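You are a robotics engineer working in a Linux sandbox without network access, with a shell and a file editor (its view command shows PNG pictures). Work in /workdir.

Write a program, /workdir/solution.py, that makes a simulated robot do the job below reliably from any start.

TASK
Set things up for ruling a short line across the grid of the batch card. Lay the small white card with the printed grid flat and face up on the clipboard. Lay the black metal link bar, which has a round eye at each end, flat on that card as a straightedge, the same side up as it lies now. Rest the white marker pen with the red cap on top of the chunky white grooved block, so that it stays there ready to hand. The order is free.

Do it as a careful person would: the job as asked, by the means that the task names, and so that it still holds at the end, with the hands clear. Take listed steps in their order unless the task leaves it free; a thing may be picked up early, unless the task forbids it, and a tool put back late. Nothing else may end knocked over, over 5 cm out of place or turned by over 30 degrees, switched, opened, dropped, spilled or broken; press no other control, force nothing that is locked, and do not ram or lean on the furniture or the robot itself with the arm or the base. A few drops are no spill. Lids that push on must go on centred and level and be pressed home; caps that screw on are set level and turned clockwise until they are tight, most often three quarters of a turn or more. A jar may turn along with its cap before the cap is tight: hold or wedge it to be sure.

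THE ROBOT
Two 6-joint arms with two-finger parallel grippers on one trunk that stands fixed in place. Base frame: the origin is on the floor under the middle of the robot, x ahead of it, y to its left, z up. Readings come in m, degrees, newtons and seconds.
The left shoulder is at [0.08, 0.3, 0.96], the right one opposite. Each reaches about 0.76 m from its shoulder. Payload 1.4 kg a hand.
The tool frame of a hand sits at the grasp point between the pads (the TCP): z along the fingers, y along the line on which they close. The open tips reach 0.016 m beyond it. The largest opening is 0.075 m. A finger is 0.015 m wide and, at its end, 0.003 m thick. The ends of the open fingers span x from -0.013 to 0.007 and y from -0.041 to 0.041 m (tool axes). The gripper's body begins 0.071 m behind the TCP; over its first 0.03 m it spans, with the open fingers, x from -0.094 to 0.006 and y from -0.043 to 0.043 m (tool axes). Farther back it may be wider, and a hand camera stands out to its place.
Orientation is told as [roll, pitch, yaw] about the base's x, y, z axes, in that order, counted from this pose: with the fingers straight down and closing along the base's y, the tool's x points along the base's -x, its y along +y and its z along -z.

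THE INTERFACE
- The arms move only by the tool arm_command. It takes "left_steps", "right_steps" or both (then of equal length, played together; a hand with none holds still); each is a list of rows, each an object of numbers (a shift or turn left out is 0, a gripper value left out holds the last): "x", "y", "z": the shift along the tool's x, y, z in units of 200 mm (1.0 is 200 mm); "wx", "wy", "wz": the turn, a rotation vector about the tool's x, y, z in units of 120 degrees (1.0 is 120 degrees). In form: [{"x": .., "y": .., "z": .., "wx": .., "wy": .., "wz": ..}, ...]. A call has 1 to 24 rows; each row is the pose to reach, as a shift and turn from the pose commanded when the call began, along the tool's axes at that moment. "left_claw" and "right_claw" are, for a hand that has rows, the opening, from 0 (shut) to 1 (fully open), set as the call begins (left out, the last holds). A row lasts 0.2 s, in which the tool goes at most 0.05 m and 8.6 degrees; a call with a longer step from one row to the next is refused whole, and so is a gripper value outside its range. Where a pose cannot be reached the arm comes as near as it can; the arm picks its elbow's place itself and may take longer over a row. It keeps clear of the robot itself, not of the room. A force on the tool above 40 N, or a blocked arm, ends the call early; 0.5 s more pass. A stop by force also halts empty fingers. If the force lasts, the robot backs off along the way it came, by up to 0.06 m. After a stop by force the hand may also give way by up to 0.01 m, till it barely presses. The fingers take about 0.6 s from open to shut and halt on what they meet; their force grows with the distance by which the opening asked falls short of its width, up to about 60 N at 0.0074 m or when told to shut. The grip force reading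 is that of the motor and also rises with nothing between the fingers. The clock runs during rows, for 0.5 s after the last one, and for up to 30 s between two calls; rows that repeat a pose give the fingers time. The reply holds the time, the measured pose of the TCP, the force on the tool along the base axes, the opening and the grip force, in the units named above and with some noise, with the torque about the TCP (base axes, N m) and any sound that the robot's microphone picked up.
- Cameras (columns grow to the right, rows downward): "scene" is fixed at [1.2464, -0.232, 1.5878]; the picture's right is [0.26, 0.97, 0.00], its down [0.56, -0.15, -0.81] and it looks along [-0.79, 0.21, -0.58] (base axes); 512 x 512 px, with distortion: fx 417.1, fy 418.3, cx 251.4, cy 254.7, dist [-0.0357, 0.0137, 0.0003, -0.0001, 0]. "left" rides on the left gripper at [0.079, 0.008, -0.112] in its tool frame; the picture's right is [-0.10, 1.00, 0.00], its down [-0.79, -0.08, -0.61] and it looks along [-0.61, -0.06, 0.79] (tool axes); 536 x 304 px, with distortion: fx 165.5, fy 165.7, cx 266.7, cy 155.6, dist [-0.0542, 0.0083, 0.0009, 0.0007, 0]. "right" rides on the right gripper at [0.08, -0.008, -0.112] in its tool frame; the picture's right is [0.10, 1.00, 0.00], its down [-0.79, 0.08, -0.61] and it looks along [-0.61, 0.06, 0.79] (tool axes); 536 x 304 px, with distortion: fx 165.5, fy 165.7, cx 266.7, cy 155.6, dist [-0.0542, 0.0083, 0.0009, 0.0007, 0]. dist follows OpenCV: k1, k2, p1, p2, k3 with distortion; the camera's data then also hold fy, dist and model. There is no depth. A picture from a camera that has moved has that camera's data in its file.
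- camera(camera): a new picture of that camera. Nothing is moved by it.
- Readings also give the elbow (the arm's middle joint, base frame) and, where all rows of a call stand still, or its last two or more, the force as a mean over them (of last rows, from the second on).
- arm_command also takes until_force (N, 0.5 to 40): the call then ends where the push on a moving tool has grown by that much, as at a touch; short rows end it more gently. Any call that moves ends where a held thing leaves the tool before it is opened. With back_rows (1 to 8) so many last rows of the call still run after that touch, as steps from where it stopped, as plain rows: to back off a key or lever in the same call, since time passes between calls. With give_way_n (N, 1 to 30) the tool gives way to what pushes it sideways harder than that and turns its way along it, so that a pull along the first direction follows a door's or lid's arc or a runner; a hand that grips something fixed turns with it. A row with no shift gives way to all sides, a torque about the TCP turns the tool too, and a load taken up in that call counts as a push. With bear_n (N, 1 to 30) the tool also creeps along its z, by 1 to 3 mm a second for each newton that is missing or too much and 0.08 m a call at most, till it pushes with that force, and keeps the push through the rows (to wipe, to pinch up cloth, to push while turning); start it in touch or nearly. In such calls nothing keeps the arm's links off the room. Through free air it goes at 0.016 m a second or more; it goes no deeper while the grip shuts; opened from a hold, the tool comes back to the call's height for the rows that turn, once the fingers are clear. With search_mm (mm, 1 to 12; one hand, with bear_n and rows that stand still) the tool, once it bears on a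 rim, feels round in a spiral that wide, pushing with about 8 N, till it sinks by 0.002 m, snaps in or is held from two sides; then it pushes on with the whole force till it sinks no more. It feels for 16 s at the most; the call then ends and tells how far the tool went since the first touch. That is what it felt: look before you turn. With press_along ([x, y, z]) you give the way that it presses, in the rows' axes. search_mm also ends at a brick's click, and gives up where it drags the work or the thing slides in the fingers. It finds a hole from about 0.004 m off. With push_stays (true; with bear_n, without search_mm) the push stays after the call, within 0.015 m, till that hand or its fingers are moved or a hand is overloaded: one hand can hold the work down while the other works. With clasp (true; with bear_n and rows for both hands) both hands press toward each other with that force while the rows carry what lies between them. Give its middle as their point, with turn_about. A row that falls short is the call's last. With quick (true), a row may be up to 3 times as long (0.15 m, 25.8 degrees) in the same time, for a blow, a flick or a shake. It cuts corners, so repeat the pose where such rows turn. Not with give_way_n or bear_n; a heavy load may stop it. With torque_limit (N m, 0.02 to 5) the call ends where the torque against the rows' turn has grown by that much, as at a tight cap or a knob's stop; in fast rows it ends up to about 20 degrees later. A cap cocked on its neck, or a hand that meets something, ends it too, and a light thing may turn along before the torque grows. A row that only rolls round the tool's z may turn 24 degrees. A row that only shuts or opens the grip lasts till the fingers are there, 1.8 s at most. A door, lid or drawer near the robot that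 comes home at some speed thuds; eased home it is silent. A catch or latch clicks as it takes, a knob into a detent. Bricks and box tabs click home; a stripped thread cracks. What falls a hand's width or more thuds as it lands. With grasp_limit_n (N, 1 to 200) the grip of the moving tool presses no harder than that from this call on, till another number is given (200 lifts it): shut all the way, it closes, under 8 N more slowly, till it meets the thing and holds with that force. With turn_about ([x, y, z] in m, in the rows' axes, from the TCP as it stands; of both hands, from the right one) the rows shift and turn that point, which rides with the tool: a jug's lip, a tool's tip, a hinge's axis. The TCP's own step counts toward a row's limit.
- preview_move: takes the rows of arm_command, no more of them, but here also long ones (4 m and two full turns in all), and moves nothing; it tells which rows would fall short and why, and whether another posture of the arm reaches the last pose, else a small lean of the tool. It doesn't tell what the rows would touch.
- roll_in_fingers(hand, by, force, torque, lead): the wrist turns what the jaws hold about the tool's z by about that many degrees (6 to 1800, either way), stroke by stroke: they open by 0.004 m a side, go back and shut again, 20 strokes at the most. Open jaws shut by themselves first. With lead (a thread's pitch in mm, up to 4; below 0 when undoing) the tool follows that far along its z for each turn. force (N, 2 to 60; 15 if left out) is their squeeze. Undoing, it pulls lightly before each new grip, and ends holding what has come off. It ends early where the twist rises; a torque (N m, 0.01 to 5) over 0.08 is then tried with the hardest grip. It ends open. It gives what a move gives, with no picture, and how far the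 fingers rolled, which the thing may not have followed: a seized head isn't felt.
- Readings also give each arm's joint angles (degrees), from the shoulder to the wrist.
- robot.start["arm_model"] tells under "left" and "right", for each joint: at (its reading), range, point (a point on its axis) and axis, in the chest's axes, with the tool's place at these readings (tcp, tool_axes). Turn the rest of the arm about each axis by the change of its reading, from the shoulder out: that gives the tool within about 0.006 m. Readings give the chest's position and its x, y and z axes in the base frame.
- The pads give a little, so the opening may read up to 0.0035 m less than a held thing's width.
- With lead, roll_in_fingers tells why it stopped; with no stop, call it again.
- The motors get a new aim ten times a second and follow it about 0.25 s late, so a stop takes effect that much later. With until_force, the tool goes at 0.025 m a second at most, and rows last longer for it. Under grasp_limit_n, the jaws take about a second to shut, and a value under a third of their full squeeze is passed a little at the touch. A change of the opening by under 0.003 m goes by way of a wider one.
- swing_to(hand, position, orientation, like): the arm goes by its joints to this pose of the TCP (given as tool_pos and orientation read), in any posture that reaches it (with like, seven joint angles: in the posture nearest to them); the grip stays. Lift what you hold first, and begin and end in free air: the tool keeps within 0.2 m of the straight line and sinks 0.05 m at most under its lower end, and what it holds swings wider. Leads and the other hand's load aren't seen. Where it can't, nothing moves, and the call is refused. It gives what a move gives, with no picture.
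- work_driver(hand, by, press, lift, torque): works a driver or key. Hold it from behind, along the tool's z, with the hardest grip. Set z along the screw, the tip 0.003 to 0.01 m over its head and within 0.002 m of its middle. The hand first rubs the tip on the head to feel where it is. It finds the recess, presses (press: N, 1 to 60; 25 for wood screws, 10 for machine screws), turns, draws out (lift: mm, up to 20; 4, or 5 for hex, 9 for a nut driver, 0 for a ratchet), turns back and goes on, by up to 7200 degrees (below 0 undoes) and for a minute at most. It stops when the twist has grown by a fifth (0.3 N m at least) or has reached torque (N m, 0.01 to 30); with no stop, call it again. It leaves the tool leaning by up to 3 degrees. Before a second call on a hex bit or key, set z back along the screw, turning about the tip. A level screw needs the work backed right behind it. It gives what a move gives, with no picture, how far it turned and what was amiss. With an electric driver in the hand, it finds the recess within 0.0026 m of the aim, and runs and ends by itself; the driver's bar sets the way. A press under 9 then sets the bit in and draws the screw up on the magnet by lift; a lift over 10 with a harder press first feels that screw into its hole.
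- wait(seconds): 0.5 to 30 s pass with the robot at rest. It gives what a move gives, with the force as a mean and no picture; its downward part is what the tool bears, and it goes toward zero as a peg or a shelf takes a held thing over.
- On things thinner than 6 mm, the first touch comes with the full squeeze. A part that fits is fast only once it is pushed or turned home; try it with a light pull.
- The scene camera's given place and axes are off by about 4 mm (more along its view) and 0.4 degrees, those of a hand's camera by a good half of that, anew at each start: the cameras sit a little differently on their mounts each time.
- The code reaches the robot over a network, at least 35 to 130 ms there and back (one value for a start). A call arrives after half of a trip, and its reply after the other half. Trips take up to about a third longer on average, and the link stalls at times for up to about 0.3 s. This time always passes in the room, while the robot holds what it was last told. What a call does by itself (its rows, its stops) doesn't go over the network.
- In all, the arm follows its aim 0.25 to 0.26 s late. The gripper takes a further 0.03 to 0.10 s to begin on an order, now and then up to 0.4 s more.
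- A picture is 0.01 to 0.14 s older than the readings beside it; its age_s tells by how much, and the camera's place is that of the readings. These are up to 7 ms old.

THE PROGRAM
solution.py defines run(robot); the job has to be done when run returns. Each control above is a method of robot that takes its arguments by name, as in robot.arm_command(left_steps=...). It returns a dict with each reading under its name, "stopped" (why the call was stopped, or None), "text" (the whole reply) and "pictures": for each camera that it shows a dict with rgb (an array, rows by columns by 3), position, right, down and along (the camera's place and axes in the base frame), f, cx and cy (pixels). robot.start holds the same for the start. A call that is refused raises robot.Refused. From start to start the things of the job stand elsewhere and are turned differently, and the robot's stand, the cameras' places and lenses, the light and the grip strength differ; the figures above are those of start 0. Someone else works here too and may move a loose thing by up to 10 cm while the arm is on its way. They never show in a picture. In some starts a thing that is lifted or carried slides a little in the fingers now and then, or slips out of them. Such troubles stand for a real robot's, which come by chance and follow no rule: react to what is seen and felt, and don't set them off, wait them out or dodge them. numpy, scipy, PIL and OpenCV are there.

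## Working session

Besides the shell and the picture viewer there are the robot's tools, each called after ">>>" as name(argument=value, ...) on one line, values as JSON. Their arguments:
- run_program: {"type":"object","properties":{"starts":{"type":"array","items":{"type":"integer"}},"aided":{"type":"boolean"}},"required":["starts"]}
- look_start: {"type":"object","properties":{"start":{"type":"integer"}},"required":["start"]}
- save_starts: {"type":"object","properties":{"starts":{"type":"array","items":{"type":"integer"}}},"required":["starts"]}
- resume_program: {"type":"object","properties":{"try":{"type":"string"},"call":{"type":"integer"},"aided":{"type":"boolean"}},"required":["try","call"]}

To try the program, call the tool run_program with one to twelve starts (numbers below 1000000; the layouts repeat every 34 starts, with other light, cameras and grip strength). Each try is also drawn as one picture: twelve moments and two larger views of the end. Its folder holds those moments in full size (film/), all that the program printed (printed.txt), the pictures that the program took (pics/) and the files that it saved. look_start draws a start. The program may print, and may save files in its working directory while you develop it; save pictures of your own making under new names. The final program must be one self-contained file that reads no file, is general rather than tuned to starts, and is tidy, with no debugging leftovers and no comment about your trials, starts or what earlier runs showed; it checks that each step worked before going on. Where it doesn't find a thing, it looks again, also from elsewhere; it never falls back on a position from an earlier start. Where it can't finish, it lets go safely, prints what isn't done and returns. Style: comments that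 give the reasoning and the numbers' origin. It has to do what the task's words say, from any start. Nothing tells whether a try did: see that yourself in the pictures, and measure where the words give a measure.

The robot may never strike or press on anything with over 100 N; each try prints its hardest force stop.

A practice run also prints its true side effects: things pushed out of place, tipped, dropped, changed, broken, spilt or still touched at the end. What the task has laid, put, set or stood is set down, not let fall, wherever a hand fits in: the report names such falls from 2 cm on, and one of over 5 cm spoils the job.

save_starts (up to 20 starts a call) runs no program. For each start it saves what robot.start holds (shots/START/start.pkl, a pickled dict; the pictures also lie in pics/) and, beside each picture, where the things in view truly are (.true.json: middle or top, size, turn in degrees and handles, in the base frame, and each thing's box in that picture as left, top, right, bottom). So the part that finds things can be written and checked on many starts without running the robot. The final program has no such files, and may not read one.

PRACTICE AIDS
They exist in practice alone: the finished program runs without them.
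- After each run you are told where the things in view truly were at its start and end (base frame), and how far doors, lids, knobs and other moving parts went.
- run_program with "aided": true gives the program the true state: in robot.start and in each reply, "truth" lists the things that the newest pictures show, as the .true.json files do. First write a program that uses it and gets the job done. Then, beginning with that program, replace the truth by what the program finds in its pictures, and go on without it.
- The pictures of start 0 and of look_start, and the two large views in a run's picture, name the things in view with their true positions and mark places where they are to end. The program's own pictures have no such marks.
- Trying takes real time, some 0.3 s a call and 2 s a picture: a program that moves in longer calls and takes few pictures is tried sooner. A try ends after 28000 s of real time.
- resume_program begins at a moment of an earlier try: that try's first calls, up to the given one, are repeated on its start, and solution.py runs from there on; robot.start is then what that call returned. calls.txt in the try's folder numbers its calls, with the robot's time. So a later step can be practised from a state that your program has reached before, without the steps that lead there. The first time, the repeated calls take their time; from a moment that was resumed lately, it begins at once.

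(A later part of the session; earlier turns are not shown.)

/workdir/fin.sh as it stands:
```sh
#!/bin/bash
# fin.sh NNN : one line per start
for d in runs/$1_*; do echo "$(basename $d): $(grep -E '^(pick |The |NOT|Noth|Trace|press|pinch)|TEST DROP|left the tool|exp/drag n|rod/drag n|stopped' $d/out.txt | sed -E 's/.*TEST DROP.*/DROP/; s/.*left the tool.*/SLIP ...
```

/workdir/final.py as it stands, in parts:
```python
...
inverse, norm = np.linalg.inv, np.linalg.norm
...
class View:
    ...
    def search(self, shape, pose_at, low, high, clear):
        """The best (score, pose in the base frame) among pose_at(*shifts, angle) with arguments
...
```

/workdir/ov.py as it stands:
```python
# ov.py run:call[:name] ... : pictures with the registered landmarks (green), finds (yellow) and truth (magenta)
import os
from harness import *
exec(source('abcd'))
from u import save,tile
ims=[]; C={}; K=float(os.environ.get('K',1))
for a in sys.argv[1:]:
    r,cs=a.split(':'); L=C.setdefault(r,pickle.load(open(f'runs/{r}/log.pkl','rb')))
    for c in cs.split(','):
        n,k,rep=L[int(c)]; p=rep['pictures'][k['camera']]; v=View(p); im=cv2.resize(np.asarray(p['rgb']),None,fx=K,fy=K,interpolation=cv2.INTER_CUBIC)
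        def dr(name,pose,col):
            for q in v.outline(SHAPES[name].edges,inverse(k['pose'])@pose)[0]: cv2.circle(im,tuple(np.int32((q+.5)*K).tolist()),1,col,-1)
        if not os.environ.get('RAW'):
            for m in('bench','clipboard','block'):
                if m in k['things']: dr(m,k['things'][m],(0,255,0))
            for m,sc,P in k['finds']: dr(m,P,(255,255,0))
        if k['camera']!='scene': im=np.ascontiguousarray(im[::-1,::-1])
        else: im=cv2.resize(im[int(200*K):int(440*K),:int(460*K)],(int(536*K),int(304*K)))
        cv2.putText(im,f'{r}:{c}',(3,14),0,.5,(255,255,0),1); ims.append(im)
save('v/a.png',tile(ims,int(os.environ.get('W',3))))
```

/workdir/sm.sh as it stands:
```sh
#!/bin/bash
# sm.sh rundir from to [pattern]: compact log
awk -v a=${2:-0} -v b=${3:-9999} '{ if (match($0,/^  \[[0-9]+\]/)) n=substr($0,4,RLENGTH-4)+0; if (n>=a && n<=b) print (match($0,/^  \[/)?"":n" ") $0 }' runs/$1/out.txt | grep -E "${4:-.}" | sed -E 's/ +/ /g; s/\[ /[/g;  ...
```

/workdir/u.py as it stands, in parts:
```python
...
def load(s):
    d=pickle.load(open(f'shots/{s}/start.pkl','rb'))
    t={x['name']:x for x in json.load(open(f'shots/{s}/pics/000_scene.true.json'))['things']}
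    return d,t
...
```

View /workdir/v/a.png

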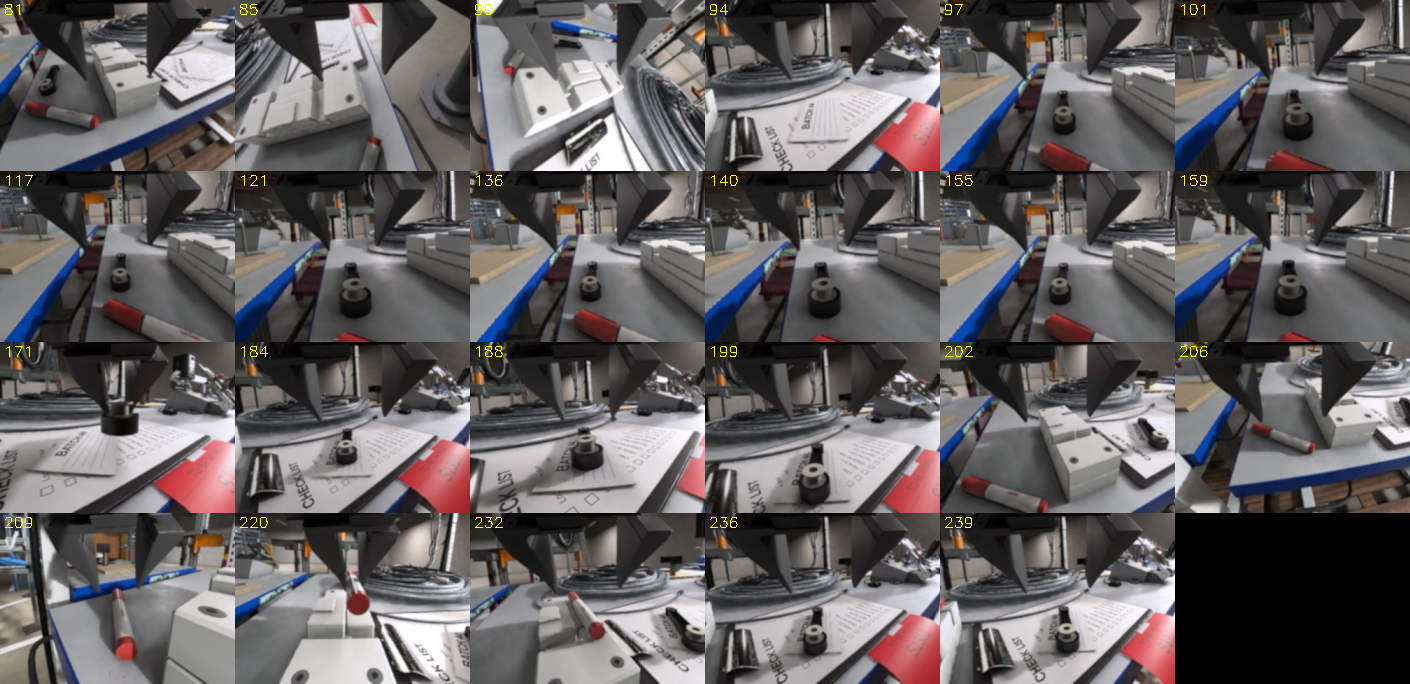

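View /workdir/v/b.png

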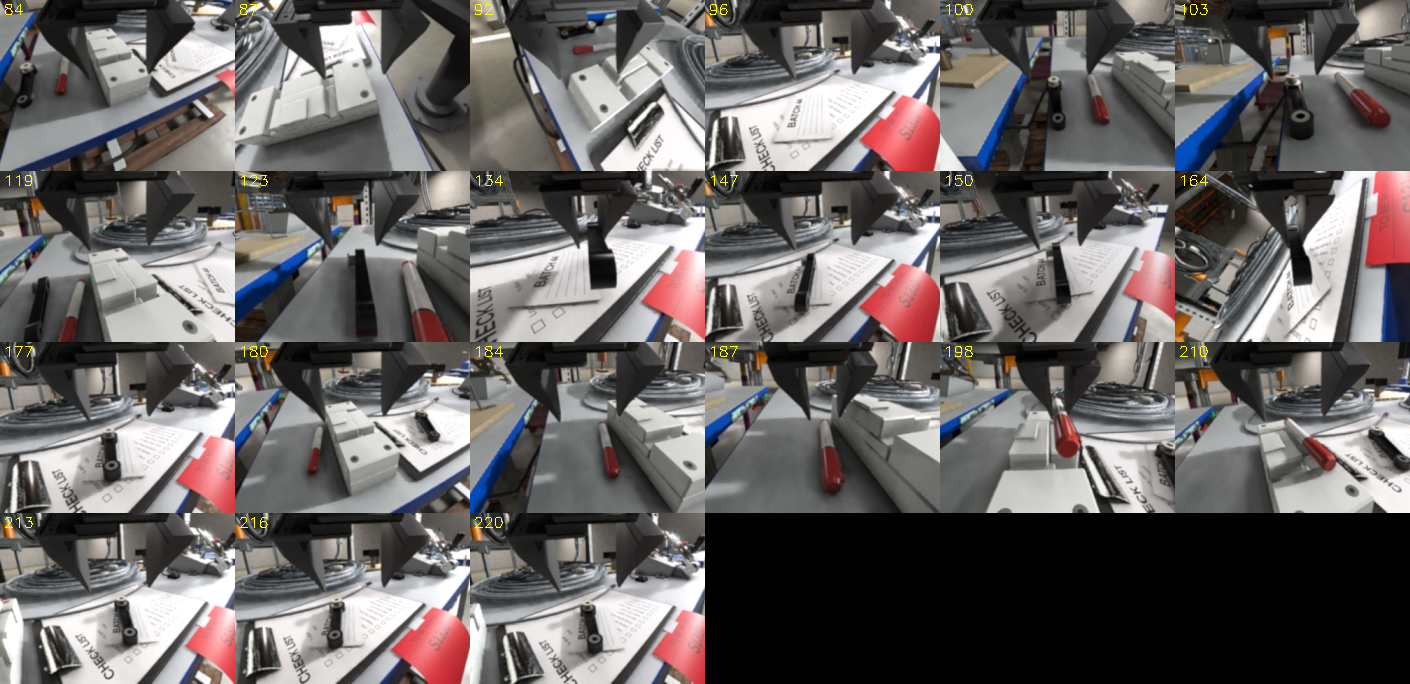

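View /workdir/v/c.png

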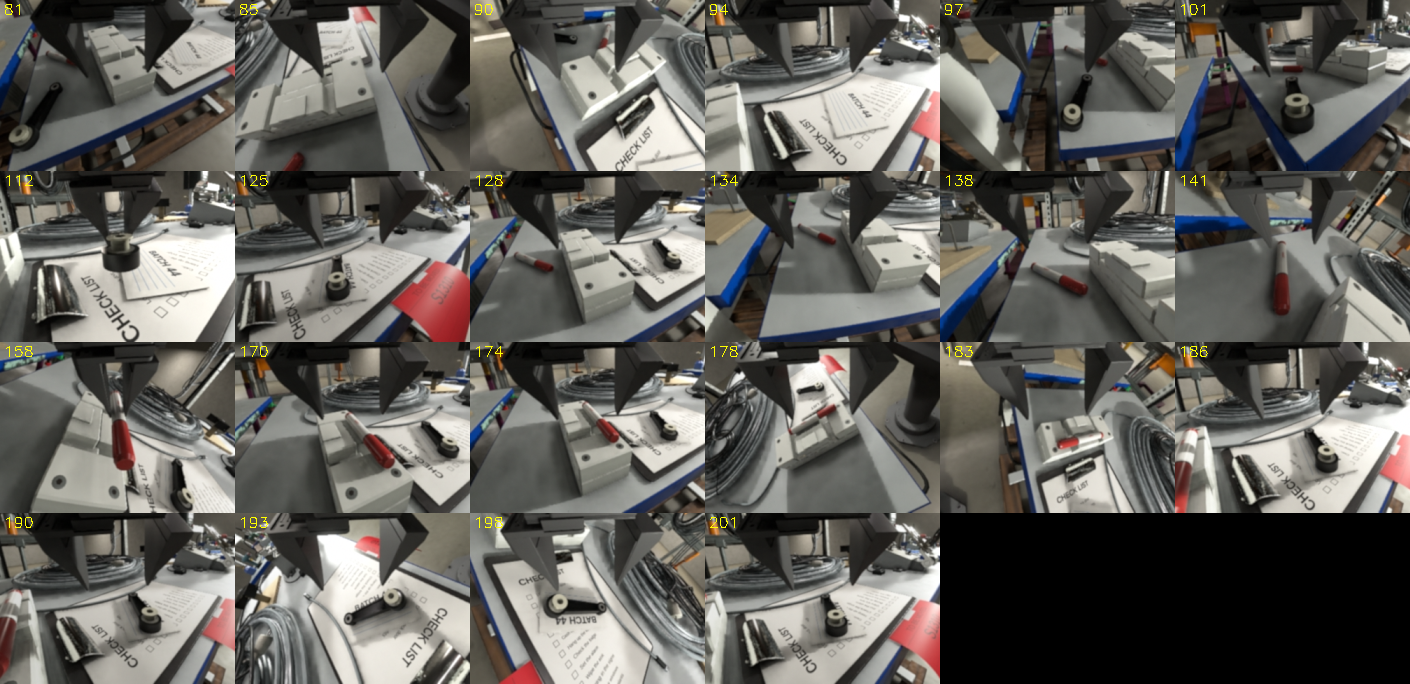

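View /workdir/v/d.png

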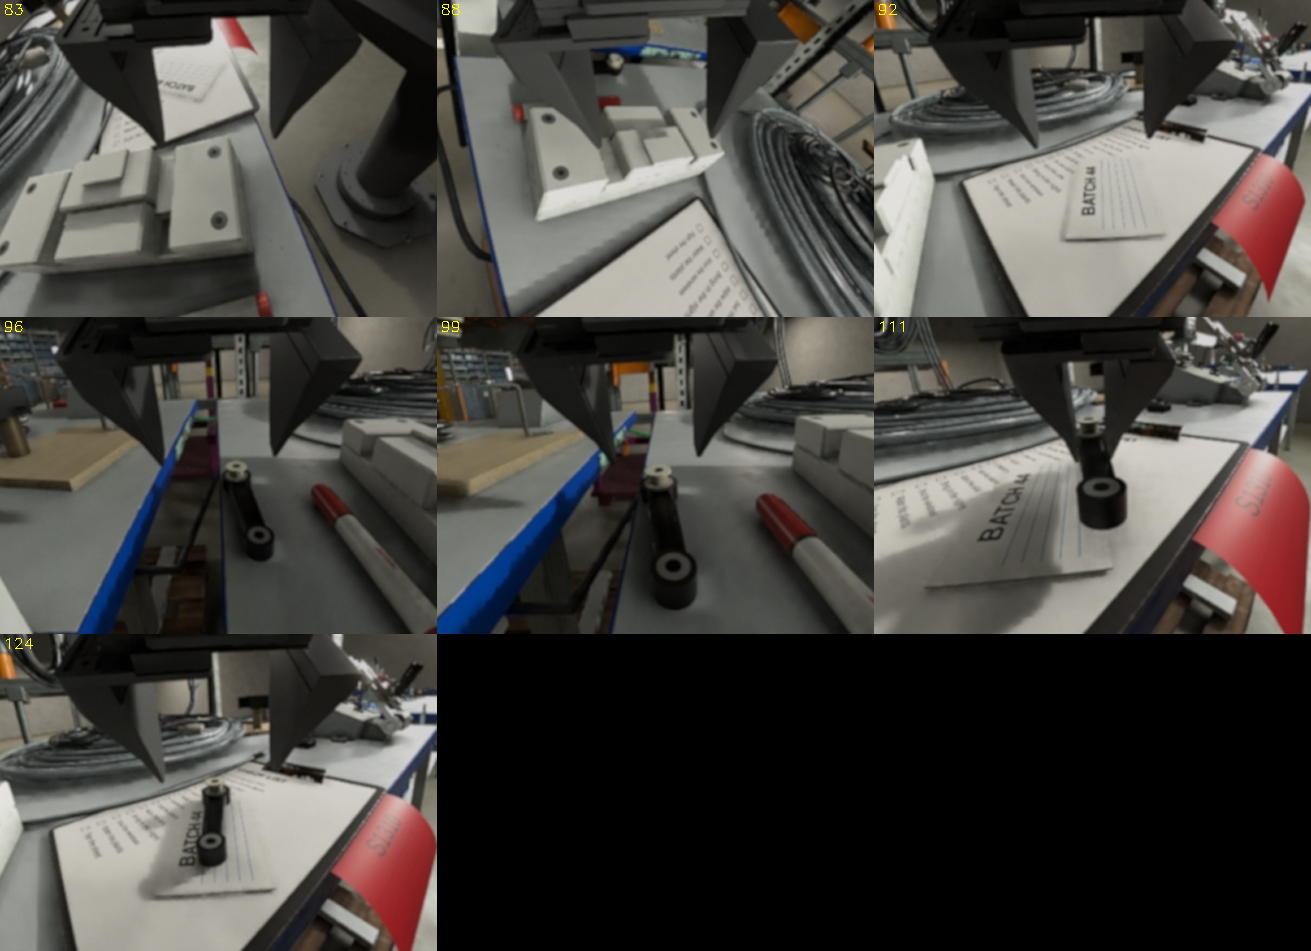

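```bash
cd /workdir && cp solution.py v/final_056.py && cat devsol.py && cat harness.py | head -150 && cp devsol.py solution.py
```

```text
import sys; sys.path.insert(0,'/workdir')
import harness
open('all.py','w').write(harness.source())
exec(compile(harness.source(),'all.py','exec')); harness.instrument(globals()); real_run=run
def run(robot): harness.main(globals(),robot)
import sys,pickle,glob,traceback,numpy as np
np.set_printoptions(precision=1,suppress=True,linewidth=220)
LOOKS=False
def source(names=None):
    s=''.join(open(f).read() for f in sorted(glob.glob('/workdir/src/*.py')) if names is None or f.split('/')[-1][0] in names)
    return s if LOOKS else s.replace('world.look(arm.hand)  #DBG','pass  #DBG')
N={'clipboard':'clipboard','block':'white nest block','card':'index card','link':'link arm','marker':'marker pen'}
class Rec:
    def __init__(s,robot): s.r=robot; s.log=[('start',{},robot.start)]; s.Refused=robot.Refused; s.start=robot.start; s.T={}; s.upd(robot.start)
    def upd(s,r):
        s.now={t['name']:t for t in r.get('truth',[])}; s.T.update(s.now)
    def __getattr__(s,n):
        def f(**k):
            r=getattr(s.r,n)(**k); s.log.append((n,k,r)); s.upd(r); return r
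        return f
    def tr(s,n):
        t=s.now.get(N[n]); return f"{n}={t['centre']} y{t['yaw']} t{t['tilt']}" if t else n+'=?'
    def save(s): pickle.dump(s.log,open('log.pkl','wb'))
def instrument(G):
    A=G['Arm']; play=A.play
    def p2(s,c,opening=None,**k):
        r=play(s,c,opening,**k); rep=s.world.reply; lead=G['difference'](s.command,s.reading)
        who='/'.join(f.name for f in traceback.extract_stack()[-5:-1] if f.name not in('p3','follow','run','<module>','main'))
        print(f"  [{len(s.world.robot.log)-1}] {rep['time_s']:.0f}s {who} n{len(c)}",G['place'](s.pose)*1000,'lead',lead[:3]*1000,f"{np.linalg.norm(lead[3:]):.1f}",'F',np.round(rep[s.hand+'_ft_force']).astype(int),'w',round(s.width*1000,1),rep[s.hand+'_finger_force'],rep['stopped'] or '',*[l for l in rep['text'].split('\n') if not l.startswith(('left_','right_','chest','time','left joints','right joints','truth'))])
        return r
    A.play=p2
    W=G['World']; look=W.look
    def l2(s,cam):
        v=look(s,cam); v.entry=s.robot.log[-1][1]; s.robot.log[-1][1].update(pose=v.pose,things=dict(s.things),fit=v.fit,width=s.reply.get(cam+'_width'),finds=[])
        print(f"  [{len(s.robot.log)-1}] look {cam} fit {v.fit:.2f}",s.state[s.SLOTS[cam]][-6:]*([1000]*3+[1]*3)); return v
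    W.look=l2
    spot=W.spot
    def s2(s,v,name,*a,**k):
        ok=spot(s,v,name,*a,**k); sc,p,form=s.last_score; t=s.robot.now.get(N[name]); P=G['place'](p)
        v.entry["finds"].append((form,sc,p))
        print(f"      spot {form} {'ok' if ok else 'NO'} {sc:.2f}",P*1000,f"{G['yaw_of'](p):.0f}",*(('err',(P[:2]-t['centre'][:2])*1000,f"{G['wrap'](G['yaw_of'](p)-t.get('yaw',0)):.0f} tilt {t.get('tilt')} z {t['centre'][2]}") if t else ()))
        return ok
    W.spot=s2
    def l3(s,cam):
        old=dict(s.robot.T); v=l2(s,cam)
        for n,m in N.items():
            t=s.robot.now.get(m); o=s.__dict__.setdefault('_t',{}).get(m,old.get(m))
            if t: s._t[m]=t
            if t and o and (np.abs(np.subtract(t['centre'],o['centre'])).max()>.0015 or t.get('yaw')!=o.get('yaw') or t.get('tilt')!=o.get('tilt')): print('      TRUE',s.robot.tr(n))
        return v
    W.look=l3
def main(G,robot):
    out=sys.stdout; sys.stdout=open('out.txt','w',1); r=Rec(robot)
    try: G['real_run'](r)
    except Exception: traceback.print_exc(file=sys.stdout); print(traceback.format_exc()[-120:],file=out)
    finally: r.save()
def restore(G,robot,run,call):
    """world and arms as they were after that call of a run (through the logs of resumed runs too)"""
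    import os
    class R:
        def camera(s,camera): return s.r
        def wait(s,seconds): return s.last
    f=f'/workdir/v/st_{run}_{call}.pkl'
    if not os.path.exists(f):
        L=pickle.load(open(f'/workdir/runs/{run}/log.pkl','rb')); rb=R(); rb.last=rb.start=L[0][2]; w=G['World'](rb); cmd={h:G['read_pose'](rb.start,h) for h in('left','right')}
        for n,k,rep in L[:call+1]:
            if n=='arm_command':
                rb.last=w.reply=rep; h='left' if 'left_steps' in k else 'right'; r=k[h+'_steps'][-1]
                cmd[h]=G['read_pose'](rep,h) if rep['stopped'] else cmd[h]@G['moved'](np.eye(4),np.array([r[a] for a in("x","y","z","wx","wy","wz")])*np.repeat([.2,120],3))
            if n=='camera' and 'block' in k['things']:
                if not w.things:
                    for m in('bench','clipboard','block'): w.note(m,k['things'][m])
                rb.r=rep; w.look(k['camera'])
                for m in('card','link','marker'):
                    if m in k['things']: w.things[m]=k['things'][m]
                for m,sc,p in k['finds']:
                    if sc>.7 and m in('card','link','marker'): w.things[m]=p
        del w.robot; pickle.dump((w.__dict__,cmd),open(f,'wb'))
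    d,cmd=pickle.load(open(f,'rb')); w=G['World'].__new__(G['World']); w.forms={n:n for n in N}; w.handled=set(); w.__dict__.update(d); w.trust={n:.15 for n in w.things}; w.robot=robot
    arms={h:G['Arm'](w,h) for h in cmd}
    for h in cmd: arms[h].command=cmd[h]
    return w,arms
def resumed(G,robot,run,call,f):
    w,arms=restore(G,None,run,call); instrument(G)
    def go(r): w.robot=r; f(w,arms['left'],arms['right'])
    G['real_run']=go; main(G,robot)
def butterfingers(G,plan):
    """test rig: plan = {name: (share of the carry, roll)}; the fingers open there, once"""
    A=G['Arm']; play=A.play; plan=dict(plan)
    def p3(s,c,opening=None,**k):
        f=sys._getframe(1)
        while f and f.f_code.co_name!='bring_over': f=f.f_back
        if f and s.holding and f.f_locals['name'] in plan:
            share,roll=plan.pop(f.f_locals['name']); play(s,c[:max(1,int(len(c)*share))],opening,**k)
            if roll:
                ax=s.command[:3,0]*(1,1,0); ax/=np.linalg.norm(ax); play(s,[G['moved'](s.command,np.r_[0,0,.02,ax*roll]*t) for t in np.linspace(0,1,9)[1:]])
            s.world.loads[s.hand]=G['NO_LOAD']; play(s,[s.command]*3,.05); play(s,[s.command]*3,0); print('      TEST DROP'); return False
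        return play(s,c,opening,**k)
    A.play=p3

def drops(G,plan):
    """test rig: plan = {name: [share, ...]}; the fingers open at that share of successive long carries"""
    A=G['Arm']; play=A.play
    def p3(s,c,opening=None,**k):
        f=sys._getframe(1)
        while f and f.f_code.co_name!='bring_over': f=f.f_back
        if f and s.holding and plan.get(f.f_locals['name']) and len(c)>9 and ',' not in s.world.forms[f.f_locals['name']]:
            n=max(1,int(len(c)*plan[f.f_locals['name']].pop(0))); play(s,c[:n],opening,**k)
            s.world.loads[s.hand]=G['NO_LOAD']; play(s,c[n:n+2],s.width+.006); play(s,[s.command]*2,0); print('      TEST DROP'); return False
        return play(s,c,opening,**k)
    A.play=p3

def link_rig(G,robot,count=6):
    """test rig: the fingers open once on each carry of the link; after each recovery it is put back on the bench"""
    g=np.random.default_rng(int(abs(robot.start['pictures']['scene']['f'])*1000)); A=G['Arm']; play=A.play; plan=[]
    def p3(s,c,opening=None,**k):
        f=sys._getframe(1)
        while f and f.f_code.co_name!='bring_over': f=f.f_back
        if f and s.holding and plan and f.f_locals['support']=='card' and len(c)>9:
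            P=G['place'](np.array(c)); d=np.cumsum(np.linalg.norm(np.diff(P,axis=0),axis=1)); n=max(1,int(np.searchsorted(d,plan.pop()*d[-1])))
            play(s,c[:n],opening,**k); s.world.loads[s.hand]=G['NO_LOAD']; play(s,c[n:n+2],s.width+.008); print('      TEST DROP'); return False
        return play(s,c,opening,**k)
    A.play=p3
    def go(r):
        w=G['World'](r); left,right=A(w,'left'),A(w,'right'); G['survey'](left,right); G['attempt'](right,'card'); G['withdraw'](right)
        if G['effort'](left,'link')>G['effort'](left,'marker'): G['attempt'](left,'marker')
        for i in range(count):
            plan.append(g.uniform(.1,.8)); print('CYCLE',i,round(plan[0],2)); t=G['attempt'](left,'link'); print('RESULT',t,r.tr('link'),r.tr('card'))
            if t or i==count-1: break
            c,grip,width=G['plan_move'](left,'link',G['handy_places'])
            if G['pick_up'](left,'link',grip,width,True): G['set_down'](left,'link',grip,G['handy_places'])
            plan.clear()
    G['real_run']=go; main(G,robot)
```

>>> run_program(starts=[2001,2005,2011], aided=true)

```text
start 2001: the program ran to its end; ended at 357 s after 200 calls; force stops 0; side effects: none; picture: runs/057_start2001/film.png
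truly, at the start (base frame, m): index card middle [0.587, -0.317, 0.901], turned -121.0 degrees; clipboard middle [0.636, -0.063, 0.91], turned 2.0 degrees; link arm middle [0.702, 0.308, 0.907], turned 177.0 degrees; marker pen middle [0.577, 0.279, 0.909], turned 56.0 degrees; white nest block middle [0.645, 0.154, 0.935], turned 0.0 degrees; red tag middle [0.493, -0.145, 0.879], turned 0.0 degrees; black link arm bush middle [0.659, 0.31, 0.92], slid to 0.0 (shut 0.0, open 0.01); round sensor connector middle [0.735, -0.245, 0.907], turned 9.0 degrees; near fixture clamp middle [0.587, -0.587, 1.013], turned to 31.0 degrees (shut 0.0, open 95.0)
truly, at the end (base frame, m): index card middle [0.611, -0.05, 0.906], turned -39.0 degrees; clipboard middle [0.632, -0.066, 0.91], turned 1.0 degrees; link arm middle [0.603, -0.045, 0.914], turned 142.0 degrees; marker pen middle [0.649, 0.131, 0.969], turned 0.0 degrees; white nest block middle [0.645, 0.154, 0.935], turned 0.0 degrees; red tag middle [0.493, -0.145, 0.879], turned 0.0 degrees; near fixture clamp middle [0.587, -0.587, 1.013], turned to 31.0 degrees (shut 0.0, open 95.0); black link arm bush middle [0.569, -0.018, 0.927], slid to 0.0 (shut 0.0, open 0.01); near fixture swing stop middle [0.72, -0.463, 1.043], turned to -90.0 degrees (shut -90.0, open 0.0); round sensor connector middle [0.728, -0.25, 0.907], turned 9.0 degrees
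truly, parts that move: black link arm bush slides from 0 (shut) to 10 (open) mm: 0 at the start, 0 to 0 on the way, 0 at the end; near fixture clamp turns from 0 (shut) to 95 (open) degrees: 31 at the start, 31 to 31 on the way, 31 at the end; near fixture swing stop turns from -90 (shut) to 0 (open) degrees: -90 at the start, -90 to -90 on the way, -90 at the end

start 2005: the program ran to its end; ended at 272 s after 142 calls; force stops 0; side effects: none; picture: runs/057_start2005/film.png
truly, at the start (base frame, m): index card middle [0.633, -0.254, 0.901], turned -177.0 degrees; clipboard middle [0.686, -0.013, 0.91], turned 2.0 degrees; link arm middle [0.711, 0.375, 0.907], turned 146.0 degrees; marker pen middle [0.585, 0.332, 0.909], turned 74.0 degrees; white nest block middle [0.695, 0.204, 0.935], turned 0.0 degrees; red tag middle [0.543, -0.095, 0.879], turned 0.0 degrees; black link arm bush middle [0.675, 0.399, 0.92], slid to 0.0 (shut 0.0, open 0.01); near fixture clamp middle [0.637, -0.537, 1.013], turned to 31.0 degrees (shut 0.0, open 95.0); round sensor connector middle [0.785, -0.195, 0.907], turned 9.0 degrees; near fixture swing stop middle [0.77, -0.413, 1.043], turned to -90.0 degrees (shut -90.0, open 0.0)
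truly, at the end (base frame, m): index card middle [0.66, 0.017, 0.906], turned 166.0 degrees; clipboard middle [0.682, -0.015, 0.91], turned 2.0 degrees; link arm middle [0.669, 0.013, 0.914], turned 158.0 degrees; marker pen middle [0.687, 0.181, 0.969], turned 0.0 degrees; white nest block middle [0.695, 0.204, 0.935], turned 0.0 degrees; red tag middle [0.543, -0.095, 0.879], turned 0.0 degrees; near fixture clamp middle [0.637, -0.537, 1.013], turned to 31.0 degrees (shut 0.0, open 95.0)
truly, parts that move: black link arm bush slides from 0 (shut) to 10 (open) mm: 0 at the start, 0 to 0 on the way, 0 at the end; near fixture clamp turns from 0 (shut) to 95 (open) degrees: 31 at the start, 31 to 31 on the way, 31 at the end; near fixture swing stop turns from -90 (shut) to 0 (open) degrees: -90 at the start, -90 to -90 on the way, -90 at the end

start 2011: the program ran to its end; ended at 266 s after 143 calls; force stops 0; side effects: none; picture: runs/057_start2011/film.png
truly, at the start (base frame, m): index card middle [0.515, -0.326, 0.901], turned -84.0 degrees; clipboard middle [0.561, -0.071, 0.91], turned -179.0 degrees; link arm middle [0.616, 0.334, 0.907], turned 5.0 degrees; marker pen middle [0.559, 0.255, 0.909], turned 1.0 degrees; white nest block middle [0.594, 0.166, 0.935], turned 172.0 degrees; near fixture clamp middle [0.537, -0.587, 1.013], turned to 31.0 degrees (shut 0.0, open 95.0); black link arm bush middle [0.659, 0.338, 0.92], slid to 0.0 (shut 0.0, open 0.01); near fixture swing stop middle [0.67, -0.463, 1.043], turned to -90.0 degrees (shut -90.0, open 0.0); red tag middle [0.443, -0.145, 0.879], turned 0.0 degrees; sensor lead middle [0.731, -0.55, 0.931]; round sensor connector middle [0.669, -0.253, 0.907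], turned -2.0 degrees; thin grey lead middle [0.744, 0.063, 0.906]; purple nutrunner bit middle [0.496, -0.9, 0.889], turned to 0.0 degrees (shut 0.0, open 360.0)
truly, at the end (base frame, m): index card middle [0.533, -0.032, 0.907], turned -39.0 degrees; clipboard middle [0.559, -0.073, 0.91], turned -178.0 degrees; link arm middle [0.545, -0.041, 0.915], turned -40.0 degrees; marker pen middle [0.598, 0.184, 0.97], turned -8.0 degrees; white nest block middle [0.594, 0.165, 0.935], turned 172.0 degrees; red tag middle [0.443, -0.145, 0.879], turned 0.0 degrees; near fixture clamp middle [0.537, -0.587, 1.013], turned to 31.0 degrees (shut 0.0, open 95.0); black link arm bush middle [0.578, -0.069, 0.927], slid to 0.0 (shut 0.0, open 0.01); round sensor connector middle [0.669, -0.253, 0.907], turned -1.0 degrees; near fixture swing stop middle [0.67, -0.463, 1.043], turned to -90.0 degrees (shut -90.0, open 0.0)
truly, parts that move: near fixture clamp turns from 0 (shut) to 95 (open) degrees: 31 at the start, 31 to 31 on the way, 31 at the end; black link arm bush slides from 0 (shut) to 10 (open) mm: 0 at the start, 0 to 0 on the way, 0 at the end; near fixture swing stop turns from -90 (shut) to 0 (open) degrees: -90 at the start, -90 to -90 on the way, -90 at the end; purple nutrunner bit turns from 0 (shut) to 360 (open) degrees: 0 at the start, 0 to 0 on the way, 0 at the end
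```

```bash
cd /workdir && cp final.py solution.py; ./fin.sh 057; ./sm.sh 057_start2011 78 112
```

```text
057_start2001: p P l0f l3f l9f l2f m0f c+ l+ m+ 
057_start2005: p P l5f m1f c+ l+ m+ 
057_start2011: p P l0f m0f m0f c+ l+ m+ 
 [79] look left fit 0.50
79 spot link ok 0.68 [615 339 900] 9 err [-0 5] 4
 [80] 158s pick_up/settle/nudge n3 [618 338 945] lead [0 -1 -8] 0 F [1 1 1] w 55 0 
 [81] 160s pick_up/touch_down n5 [618 337 925] lead [-0 -0 -9] 0 F [0 2 2] w 55 0 
 [82] 160s pick_up/touch_down n1 [618 337 919] lead [-1 -0 -9] 0 F [1 0 2] w 55 0 
 [83] 161s pick_up/touch_down n1 [617 337 915] lead [-1 -0 -10] 0 F [4 1 2] w 55 0 
 [84] 162s pick_up/touch_down n1 [617 338 915] lead [-1 -0 -15] 0 F [4 0 6] w 55 0 
 [85] 166s pick_up/take/grip n4 [620 342 916] lead [-4 -4 -15] 2 F [-3 -1 2] w 20 14 
 [86] 169s pick_up/move n9 [615 337 951] lead [2 -1 3] 1 F [-5 -1 -2] w 20 14 
 [87] 173s bring_over/travel/move n19 [512 -61 950] lead [1 -2 -0] 0 F [3 -3 0] w 20 13 
 [89] look left fit 0.45
89 TRUE link=[0.509, -0.06, 0.934] y-39 t1
89 spot card ok 0.71 [539 -32 904] -40 err [6 -0] -1 tilt 1 z 0.907
 [90] 177s set_down/move n5 [532 -28 944] lead [0 0 5] 1 F [-1 -1 -1] w 20 12 
 [91] 179s set_down/settle/nudge n9 [538 -32 951] lead [2 -0 -2] 0 F [-4 1 -1] w 20 13 
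 [92] 181s set_down/settle/nudge n5 [540 -33 940] lead [2 -0 -6] 0 F [-2 1 1] w 20 13 
 [93] 182s set_down/touch_down n3 [540 -34 929] lead [2 0 -8] 0 F [0 0 2] w 20 13 
 [94] 183s set_down/touch_down n1 [544 -36 928] lead [-2 4 -11] 1 F [3 -2 4] w 20 13 
 [95] 184s set_down/touch_down n1 [547 -39 927] lead [-7 7 -15] 3 F [10 -7 5] w 20 13 
 [96] 185s set_down/ease_off n3 [547 -39 927] lead [0 0 -0] 0 F [-8 6 -2] w 20 13 
 [97] 186s attempt/set_down/grip n4 [547 -40 927] lead [0 1 0] 0 F [3 -2 1] w 33 0 
 [98] 189s set_down/nudge n10 [539 -33 963] lead [0 0 12] 1 F [0 0 -1] w 33 0 
 [99] 192s look_at/travel/move n11 [500 -12 991] lead [-1 0 6] 0 F [7 -4 3] w 74 0 
 [101] look left fit 0.40
101 TRUE link=[0.545, -0.041, 0.915] y-40 t1
101 spot link ok 0.83 [551 -42 904] -39 err [6 -1] 1 tilt 1 z 0.915
101 spot card ok 0.71 [537 -31 904] -39 err [4 0] -0 tilt 1 z 0.907
 [102] 198s look_at/travel/move n10 [516 187 1021] lead [-2 0 6] 0 F [10 -3 2] w 74 0 
 [104] look left fit 0.55
104 spot block ok 0.73 [594 169 900] 173 err [0 3] 1
 [105] 202s look_at/travel/move n5 [517 278 1003] lead [0 0 -5] 0 F [-9 0 -4] w 74 0 
 [107] look left fit 0.56
107 spot marker ok 0.82 [559 259 900] 1 err [0 4] 0
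107 pick marker 0 final_places [-4 1 18] -10 36.0
 [108] 207s pick_up/travel/move n7 [555 260 956] lead [-0 0 2] 0 F [1 0 -1] w 45 0 
 [110] look left fit 0.47
110 TRUE marker=[0.557, 0.321, 0.91] y1 t90
110 spot marker ok 0.77 [557 322 900] 1 err [0 1] -0 tilt 90 z 0.91
 [111] 212s look_at/travel/move n7 [518 318 1000] lead [-0 4 -2] 0 F [-4 0 -2] w 75 0 
```

```bash
cd /workdir && ./sm.sh 057_start2001 82 135 | cut -c1-170
```

```text
 [82] 162s pick_up/touch_down n5 [675 319 923] lead [-0 0 -7] 0 F [0 0 2] w 56 0 
 [83] 163s pick_up/touch_down n1 [675 318 918] lead [-0 0 -7] 0 F [0 0 2] w 56 0 
 [84] 164s pick_up/touch_down n1 [675 318 914] lead [-0 0 -9] 0 F [1 0 1] w 56 0 
 [85] 164s pick_up/touch_down n1 [677 318 911] lead [-1 0 -10] 0 F [2 0 3] w 56 0 
 [86] 165s pick_up/touch_down n1 [677 318 911] lead [-2 -0 -15] 1 F [5 -1 5] w 56 0 
 [87] 168s pick_up/take/grip n4 [679 319 911] lead [-4 -1 -15] 2 F [-1 0 3] w 31 12 
 [88] 169s pick_up/ease_off n3 [679 319 911] lead [-0 -0 -0] 0 F [-2 0 0] w 31 12 
 [89] 171s pick_up/take/grip n4 [679 319 911] lead [-0 -0 -0] 0 F [4 0 1] w 31 20 
 [90] 173s attempt/pick_up/grip n4 [679 318 912] lead [-0 0 -0] 0 F [0 0 0] w 43 0 
 [91] 175s pick_up/move n7 [673 319 949] lead [1 -1 6] 0 F [-10 -1 -4] w 43 0 
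 [92] 177s look_at/travel/move n3 [627 319 989] lead [-0 -2 10] 0 F [-1 1 -3] w 75 0 
 [94] look left fit 0.40
94 TRUE link=[0.703, 0.311, 0.907] y174 t0
94 spot link ok 0.78 [689 318 900] 174 err [-14 7] 0
94 spot marker ok 0.64 [566 287 900] 56 err [-11 8] -0
94 pick link 3 final_places [11 -0 15] 0 48.0
 [95] 184s pick_up/travel/move n5 [677 318 963] lead [0 0 -7] 0 F [4 0 2] w 56 0 
 [97] look left fit 0.57
97 spot link ok 0.75 [690 319 900] 175 err [-12 8] 1
 [98] 188s pick_up/settle/nudge n5 [678 319 940] lead [0 1 -7] 0 F [3 0 2] w 56 0 
 [99] 190s pick_up/touch_down n5 [679 319 922] lead [-0 1 -6] 0 F [2 0 2] w 56 0 
 [100] 190s pick_up/touch_down n1 [679 319 919] lead [-0 1 -8] 0 F [0 -1 2] w 56 0 
 [101] 191s pick_up/touch_down n1 [677 320 912] lead [0 1 -6] 0 F [0 -1 1] w 56 0 
 [102] 192s pick_up/touch_down n1 [679 320 912] lead [-1 0 -11] 0 F [1 0 3] w 55 0 
 [103] 193s pick_up/touch_down n1 [680 320 911] lead [-2 0 -15] 1 F [5 -1 6] w 55 0 
 [104] 196s pick_up/take/grip n4 [681 320 911] lead [-3 0 -16] 2 F [-2 0 2] w 31 10 
 [105] 197s pick_up/ease_off n3 [682 320 912] lead [-1 0 -0] 0 F [-3 0 0] w 31 10 
 [106] 198s pick_up/take/grip n4 [683 320 912] lead [-1 0 -0] 0 F [-1 0 0] w 30 20 
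 [107] 200s attempt/pick_up/grip n4 [682 320 912] lead [-0 0 -0] 0 F [-5 -1 -2] w 42 0 
 [108] 202s pick_up/move n7 [677 319 957] lead [-0 -0 -2] 0 F [-7 -1 -2] w 42 0 
 [109] 204s look_at/travel/move n5 [633 321 994] lead [-4 -2 5] 0 F [13 1 4] w 75 0 
 [111] look left fit 0.42
111 TRUE link=[0.705, 0.313, 0.907] y173 t0
111 spot link ok 0.76 [704 318 900] 173 err [-0 5] -0
111 spot marker NO 0.54 [578 285 900] 57 err [1 6] 1
111 pick link 9 final_places [11 -1 17] -10 48.0
 [112] 216s pick_up/travel/move n5 [683 320 968] lead [0 0 -7] 0 F [4 0 3] w 55 0 
 [114] look left fit 0.54
114 spot link ok 0.75 [691 322 900] 173 err [-13 9] 0
 [115] 219s pick_up/settle/nudge n3 [680 324 934] lead [0 1 3] 0 F [13 2 3] w 55 0 
 [116] 220s pick_up/settle/nudge n3 [681 325 945] lead [-0 1 4] 0 F [-4 -2 -2] w 55 0 
 [117] 222s pick_up/touch_down n7 [680 326 917] lead [-0 1 3] 0 F [5 0 2] w 55 0 
 [118] 223s pick_up/touch_down n1 [680 326 917] lead [-0 0 -1] 0 F [8 0 3] w 55 0 
 [119] 224s pick_up/touch_down n1 [680 326 916] lead [-0 0 -5] 0 F [3 0 5] w 55 0 
 [120] 224s pick_up/touch_down n1 [680 326 916] lead [-0 0 -10] 0 F [5 -1 5] w 55 0 
 [121] 225s pick_up/touch_down n1 [680 327 915] lead [-0 -0 -14] 0 F [0 1 6] w 55 0 
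 [122] 228s pick_up/take/grip n4 [682 326 914] lead [-2 -0 -13] 1 F [0 -1 3] w 26 13 
 [123] 231s pick_up/move n10 [681 322 960] lead [1 -1 0] 0 F [-7 -1 -3] w 26 13 
 [124] 235s bring_over/travel/move n16 [581 -65 953] lead [1 -2 -0] 0 F [2 -1 1] w 26 13 
 [126] look left fit 0.49
126 TRUE link=[0.596, -0.085, 0.941] y146 t3
126 spot card ok 0.76 [614 -43 904] -38 err [4 5] -0
 [127] 239s set_down/move n5 [600 -34 943] lead [2 0 9] 1 F [2 -2 -1] w 26 13 
 [128] 239s set_down/settle/nudge n1 [605 -35 946] lead [2 -0 7] 1 F [4 -3 0] w 26 13 
 [129] 241s set_down/touch_down n7 [606 -36 926] lead [1 -0 -3] 0 F [-5 2 0] w 26 12 
 [130] 242s set_down/touch_down n1 [607 -36 926] lead [0 0 -7] 0 F [1 0 1] w 26 12 
 [131] 243s set_down/touch_down n1 [611 -39 926] lead [-4 3 -13] 2 F [12 -7 4] w 26 13 
 [132] 244s set_down/ease_off n3 [611 -39 926] lead [0 -0 -0] 0 F [2 -1 1] w 26 12 
 [133] 246s attempt/set_down/grip n4 [611 -39 927] lead [0 -0 -0] 0 F [-4 2 -2] w 39 0 
 [134] 248s set_down/nudge n10 [606 -32 961] lead [-0 1 14] 1 F [2 -1 -1] w 39 0 
 [135] 250s look_at/travel/move n5 [557 -24 995] lead [-3 0 4] 0 F [8 -5 3] w 74 0 
```

```bash
cd /workdir && cat > slide.py <<'E'
# how far the hand creeps at touch-down, and where the link ends on the card
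import re,glob,sys,numpy as np
np.set_printoptions(precision=1,suppress=True,linewidth=200)
rows=[]
for f in sorted(sum((glob.glob(f'runs/{r}_*/out.txt') for r in sys.argv[1:]),[])):
    L=open(f).read().split('\n'); name=None; card=None; td=[]; pk=[]; pend=None; cerr=None
    for l in L:
        m=re.match(r'pick (\w+)(,?) .*?(final|handy)',l)
        if m: name=m[1]+m[2]+m[3]; td=[]; pk=[]; pend=None
        m=re.search(r'TRUE card=\[(.*?)\] y(-?\d+)',l)
        if m: card=np.array(eval(m[1]))*1000,int(m[2])
        m=re.search(r'spot card ok.*err \[(.*?)\]',l)
        if m and not td: cerr=np.array(m[1].split(),float)
        m=re.search(r'set_down/(touch_down|grip) n\d+ \[(.*?)\]',l)
        if m: td.append(np.array(m[2].split(),float)); pend=True
        m=re.search(r'pick_up/(touch_down|take/grip) n\d+ \[(.*?)\]',l)
        if m: pk.append(np.array(m[2].split(),float))
        m=re.search(r'TRUE link=\[(.*?)\] y(-?\d+)',l)
        if m and pend and name=='linkfinal' and len(td)>1:
            pend=None; p=np.array(eval(m[1]))*1000; h=card[0][:2]-(60,300); R=np.linalg.norm(h); h/=R; n=np.array([-h[1],h[0]])
            rows.append([R,(pk[-1]-pk[0])[0],(td[-1]-td[0])[:2]@h,(p-card[0])[:2]@h,(p-card[0])[:2]@n,cerr@h,(int(m[2])-card[1]+90)%180-90])
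a=np.array(rows); print(len(a),'R, pick creep, set creep, link-card along, across, card err, skew'); print(a.mean(0),a.std(0)); print(np.sort(a[:,3])); print(np.sort(a[:,2])); print(np.corrcoef(a.T)[3])
E
python slide.py 045 046 047 048 049 050 051 052 053 057
```

```text
84 R, pick creep, set creep, link-card along, across, card err, skew
[613.3   2.5  -9.9 -10.1  35.4   4.5   5.6] [38.3 13.6 42.2 44.8 97.8  2.6 14.1]
[-181.8 -177.2 -172.5 -146.3 -138.  -136.6  -91.2  -76.5  -51.3  -42.7   -9.8   -9.4   -9.4   -7.    -6.7   -6.7   -3.9   -2.6   -1.6   -1.2    0.4    0.6    0.8    1.3    1.4    1.4    1.4    1.4
    1.8    1.8    1.9    2.     2.1    2.1    2.2    2.3    2.4    2.7    3.1    3.4    3.5    3.5    3.6    3.7    3.9    4.     4.     4.7    4.9    5.2    5.3    5.8    5.9    6.2    6.2    6.3
    6.7    6.7    7.1    7.2    7.6    7.6    7.6    7.6    8.5    8.7    8.8    8.9    9.4    9.8    9.8   10.    11.2   11.9   12.    13.    13.9   14.    15.    15.3   15.6   18.3   20.3   22.4]
[-180.8 -167.4 -162.9 -145.1 -135.7 -130.8  -84.   -65.5  -37.1   -0.8   -0.7   -0.3   -0.2   -0.1   -0.1    0.     0.2    0.2    0.3    0.6    0.6    0.7    0.7    0.7    0.9    0.9    1.     1.4
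    1.4    1.4    1.4    1.5    1.6    1.6    1.6    1.7    1.7    1.7    2.1    2.3    2.3    2.5    2.6    2.9    3.2    3.3    3.5    3.7    4.     4.     4.3    4.4    4.6    4.6    4.9    5.1
    5.1    5.1    5.3    5.4    5.7    5.7    5.8    5.8    6.     6.1    6.1    6.2    6.5    6.7    6.7    6.9    7.2    7.2    7.4    7.5    7.6    7.6    7.8    8.     8.     8.1    8.3    9.2]
[ 0.1 -0.3  1.   1.  -0.9  0.  -0.7]
```

```bash
cd /workdir && ./sm.sh 057_start2001 0 82 'look (left|scene)|spot (block|link|marker|clipb)' | cut -c1-120 | tail -32; K=1.35 W=2 python ov.py 057_start2001:94,97,111,114; python - <<'E'
import pickle,numpy as np
np.set_printoptions(precision=1,suppress=True)
L=pickle.load(open('/workdir/runs/057_start2001/log.pkl','rb'))
for i,(n,k,r) in enumerate(L):
    if n=='camera' and k['camera']=='left' and i<130:
        p=r['pictures']['left']; print(i,*[k['things'][m][:2,3]*1000 for m in('bench','block','clipboard')],(k['pose'][:3,3]-p['position'])*1000,np.degrees(np.cross(p['along'],k['pose'][:3,2])))
E
```

```text
 [1] look scene fit 0.00
 [4] look scene fit 0.00
4 spot block ok 0.77 [645 165 900] 0 err [0 11] 0
4 spot clipboard ok 0.61 [637 -51 900] 2 err [1 11] -0
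 [5] look scene fit 0.66
5 spot link ok 0.81 [701 321 900] 177 err [-0 13] 0
5 spot marker ok 0.75 [574 293 900] 56 err [-2 14] 0
18 spot clipboard ok 0.68 [639 -64 900] 2 err [3 -1] -0
38 spot clipboard ok 0.67 [639 -66 900] 1 err [3 -3] -1
51 spot clipboard ok 0.51 [638 -64 900] 2 err [2 -1] 0
60 spot clipboard ok 0.63 [638 -65 900] 1 err [6 0] 0
 [64] look left fit 0.53
 [67] look left fit 0.54
 [71] look left fit 0.52
 [74] look left fit 0.46
 [77] look left fit 0.46
77 spot link ok 0.75 [685 317 900] 177 err [-16 9] 0
77 spot marker NO 0.48 [572 293 900] 58 err [-4 14] 2
 [80] look left fit 0.56
80 spot link ok 0.71 [688 317 900] 177 err [-13 9] 0
64 [498.6 362.6] [645. 159.] [636.9 -66.9] [4.5 4.7 0.2] [0.3 0.7 0.2]
67 [499.5 361.8] [646. 158.] [637.3 -67.8] [ 0.8  3.2 -2.2] [ 0.2  0.3 -0.3]
71 [499.4 361.7] [646.  158.4] [637.2 -68.3] [ 3.7  5.1 -1.3] [-0.2  0.5  0.1]
74 [499.7 362. ] [646.1 158.7] [636.3 -68.1] [ 8.4  5.5 -0.9] [0.4 0.5 0. ]
77 [500.6 362.1] [646.8 158.4] [636.6 -68.2] [ 0.8  6.  -8. ] [ 0.   0.7 -0.1]
80 [500.6 362.1] [646.8 158.4] [636.6 -68.2] [ 1.2  5.8 -5.2] [ 0.1  0.8 -0.1]
94 [501. 362.] [647.2 158.2] [636.7 -68.4] [ 0.4  7.4 -6.2] [ 0.   0.8 -0.1]
97 [500.8 362.1] [647.2 158.2] [636.7 -68.4] [ 1.   4.8 -4.6] [ 0.1  0.8 -0.1]
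111 [500.4 361.8] [646.7 158.1] [636.4 -68.5] [ 4.2  5.5 -0.9] [0.  0.6 0.1]
114 [500.3 361.8] [646.6 158.2] [636.3 -68.5] [ 3.   4.5 -6.5] [0.1 0.5 0. ]
126 [500.3 362.1] [646.5 158.5] [635.4 -68.3] [ 8.9  4.9 -2.9] [0.4 0.5 0.1]
```

View /workdir/v/a.png

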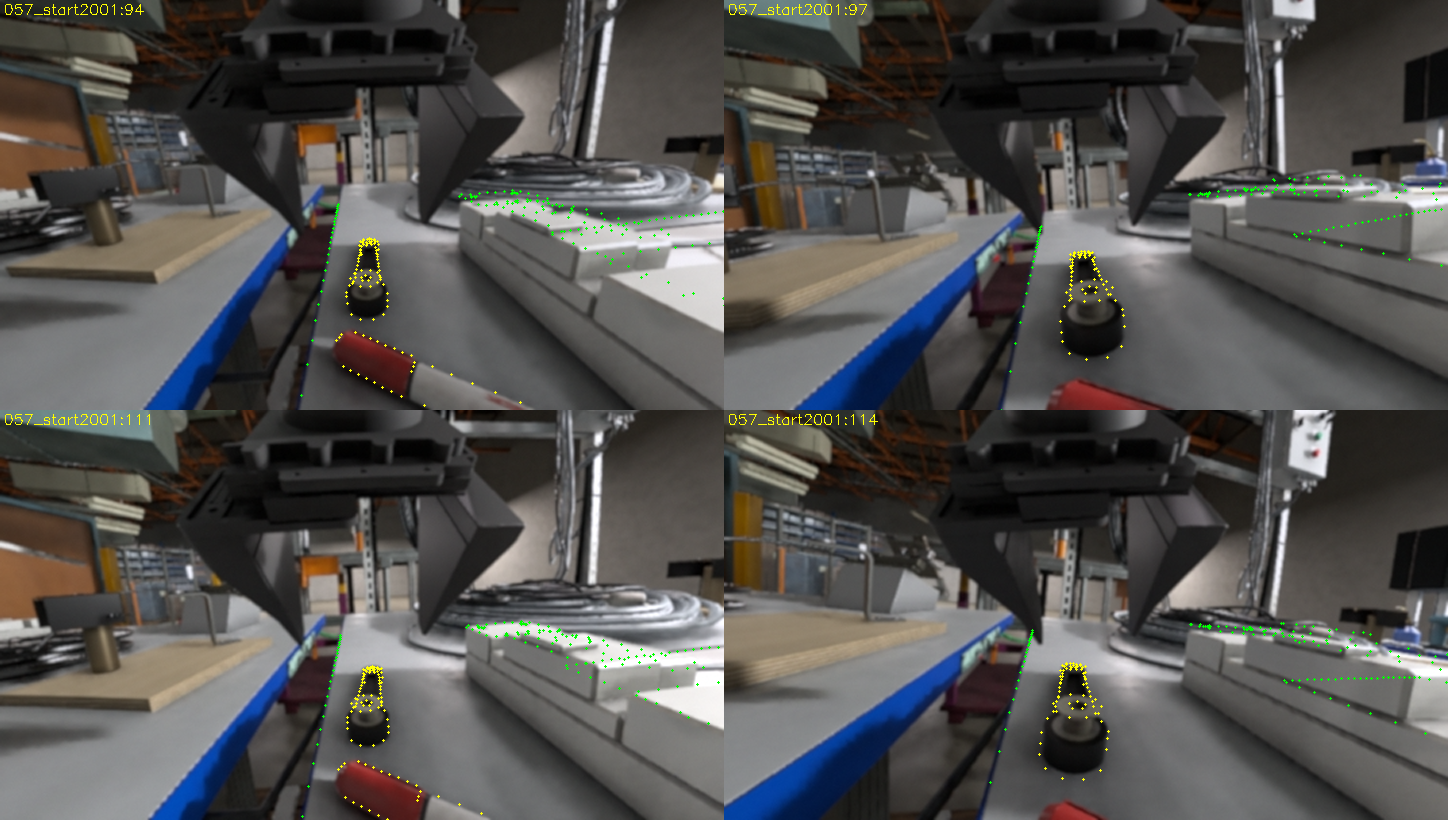

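```bash
cd /workdir && ls -t *.py | head -30; nproc; ls -d runs/0[3-5]*/log.pkl | wc -l; grep -n "def register" -A12 src/d_*.py | head -20; grep -n "worth" src/*.py; grep -l "\.look(" *.py
```

```text
slide.py
solution.py
pv.py
final.py
ft.py
devblind.py
gf.py
gs.py
ins.py
devlink.py
harness.py
rp.py
t13.py
cz.py
e.py
sv.py
t.py
views.py
mv.py
st.py
mont.py
build.py
devdrop.py
fm.py
zo.py
res.py
tt.py
sl.py
mkdsb.py
bench3.py
2
117
191:    def register(self, view, camera_pose):
192-        """Update the filter from the landmarks' edges, if a large enough share of them fits."""
193-        names = [name for name in self.SLOTS if name in self.things]
194-        edges = np.vstack([SHAPES[name].edges for name in names])
195-        on_block = np.concatenate([[name == "block"] * len(SHAPES[name].edges) for name in names])
196-
197-        def outline(state):
198-            to_camera = inverse(camera_pose(state))
199-            parts = [view.outline(SHAPES[name].edges, to_camera @ self.landmark_pose(name, state)) for name in names]
200-            return [np.concatenate(part, -2) for part in zip(*parts)]
201-
202-        def slopes(state, normals):
203-            nudges = np.diag(np.sqrt(np.diag(self.spread)) * 0.1 + 1e-9)
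src/d_world.py:215:                seen = worth * np.where(on_block, view.sample(view.clear, pixels), view.sample(past_block, pixels))
src/d_world.py:234:        worth = np.minimum(np.minimum(np.r_[gaps, 6], np.r_[6, gaps]) / 6, 1)
src/d_world.py:237:        merit = ((view.edge_strength(edges, pixels, normals, True) - 0.2) * view.sample(view.clear, pixels)) @ worth
src/f_job.py:362:        # Near its goal it is handiest for the left arm, but that is not worth more than two tries.
e.py
e1.py
e4.py
final.py
harness.py
mkds.py
rep.py
rep2.py
rp.py
solution.py
sv.py
t11.py
t2.py
```

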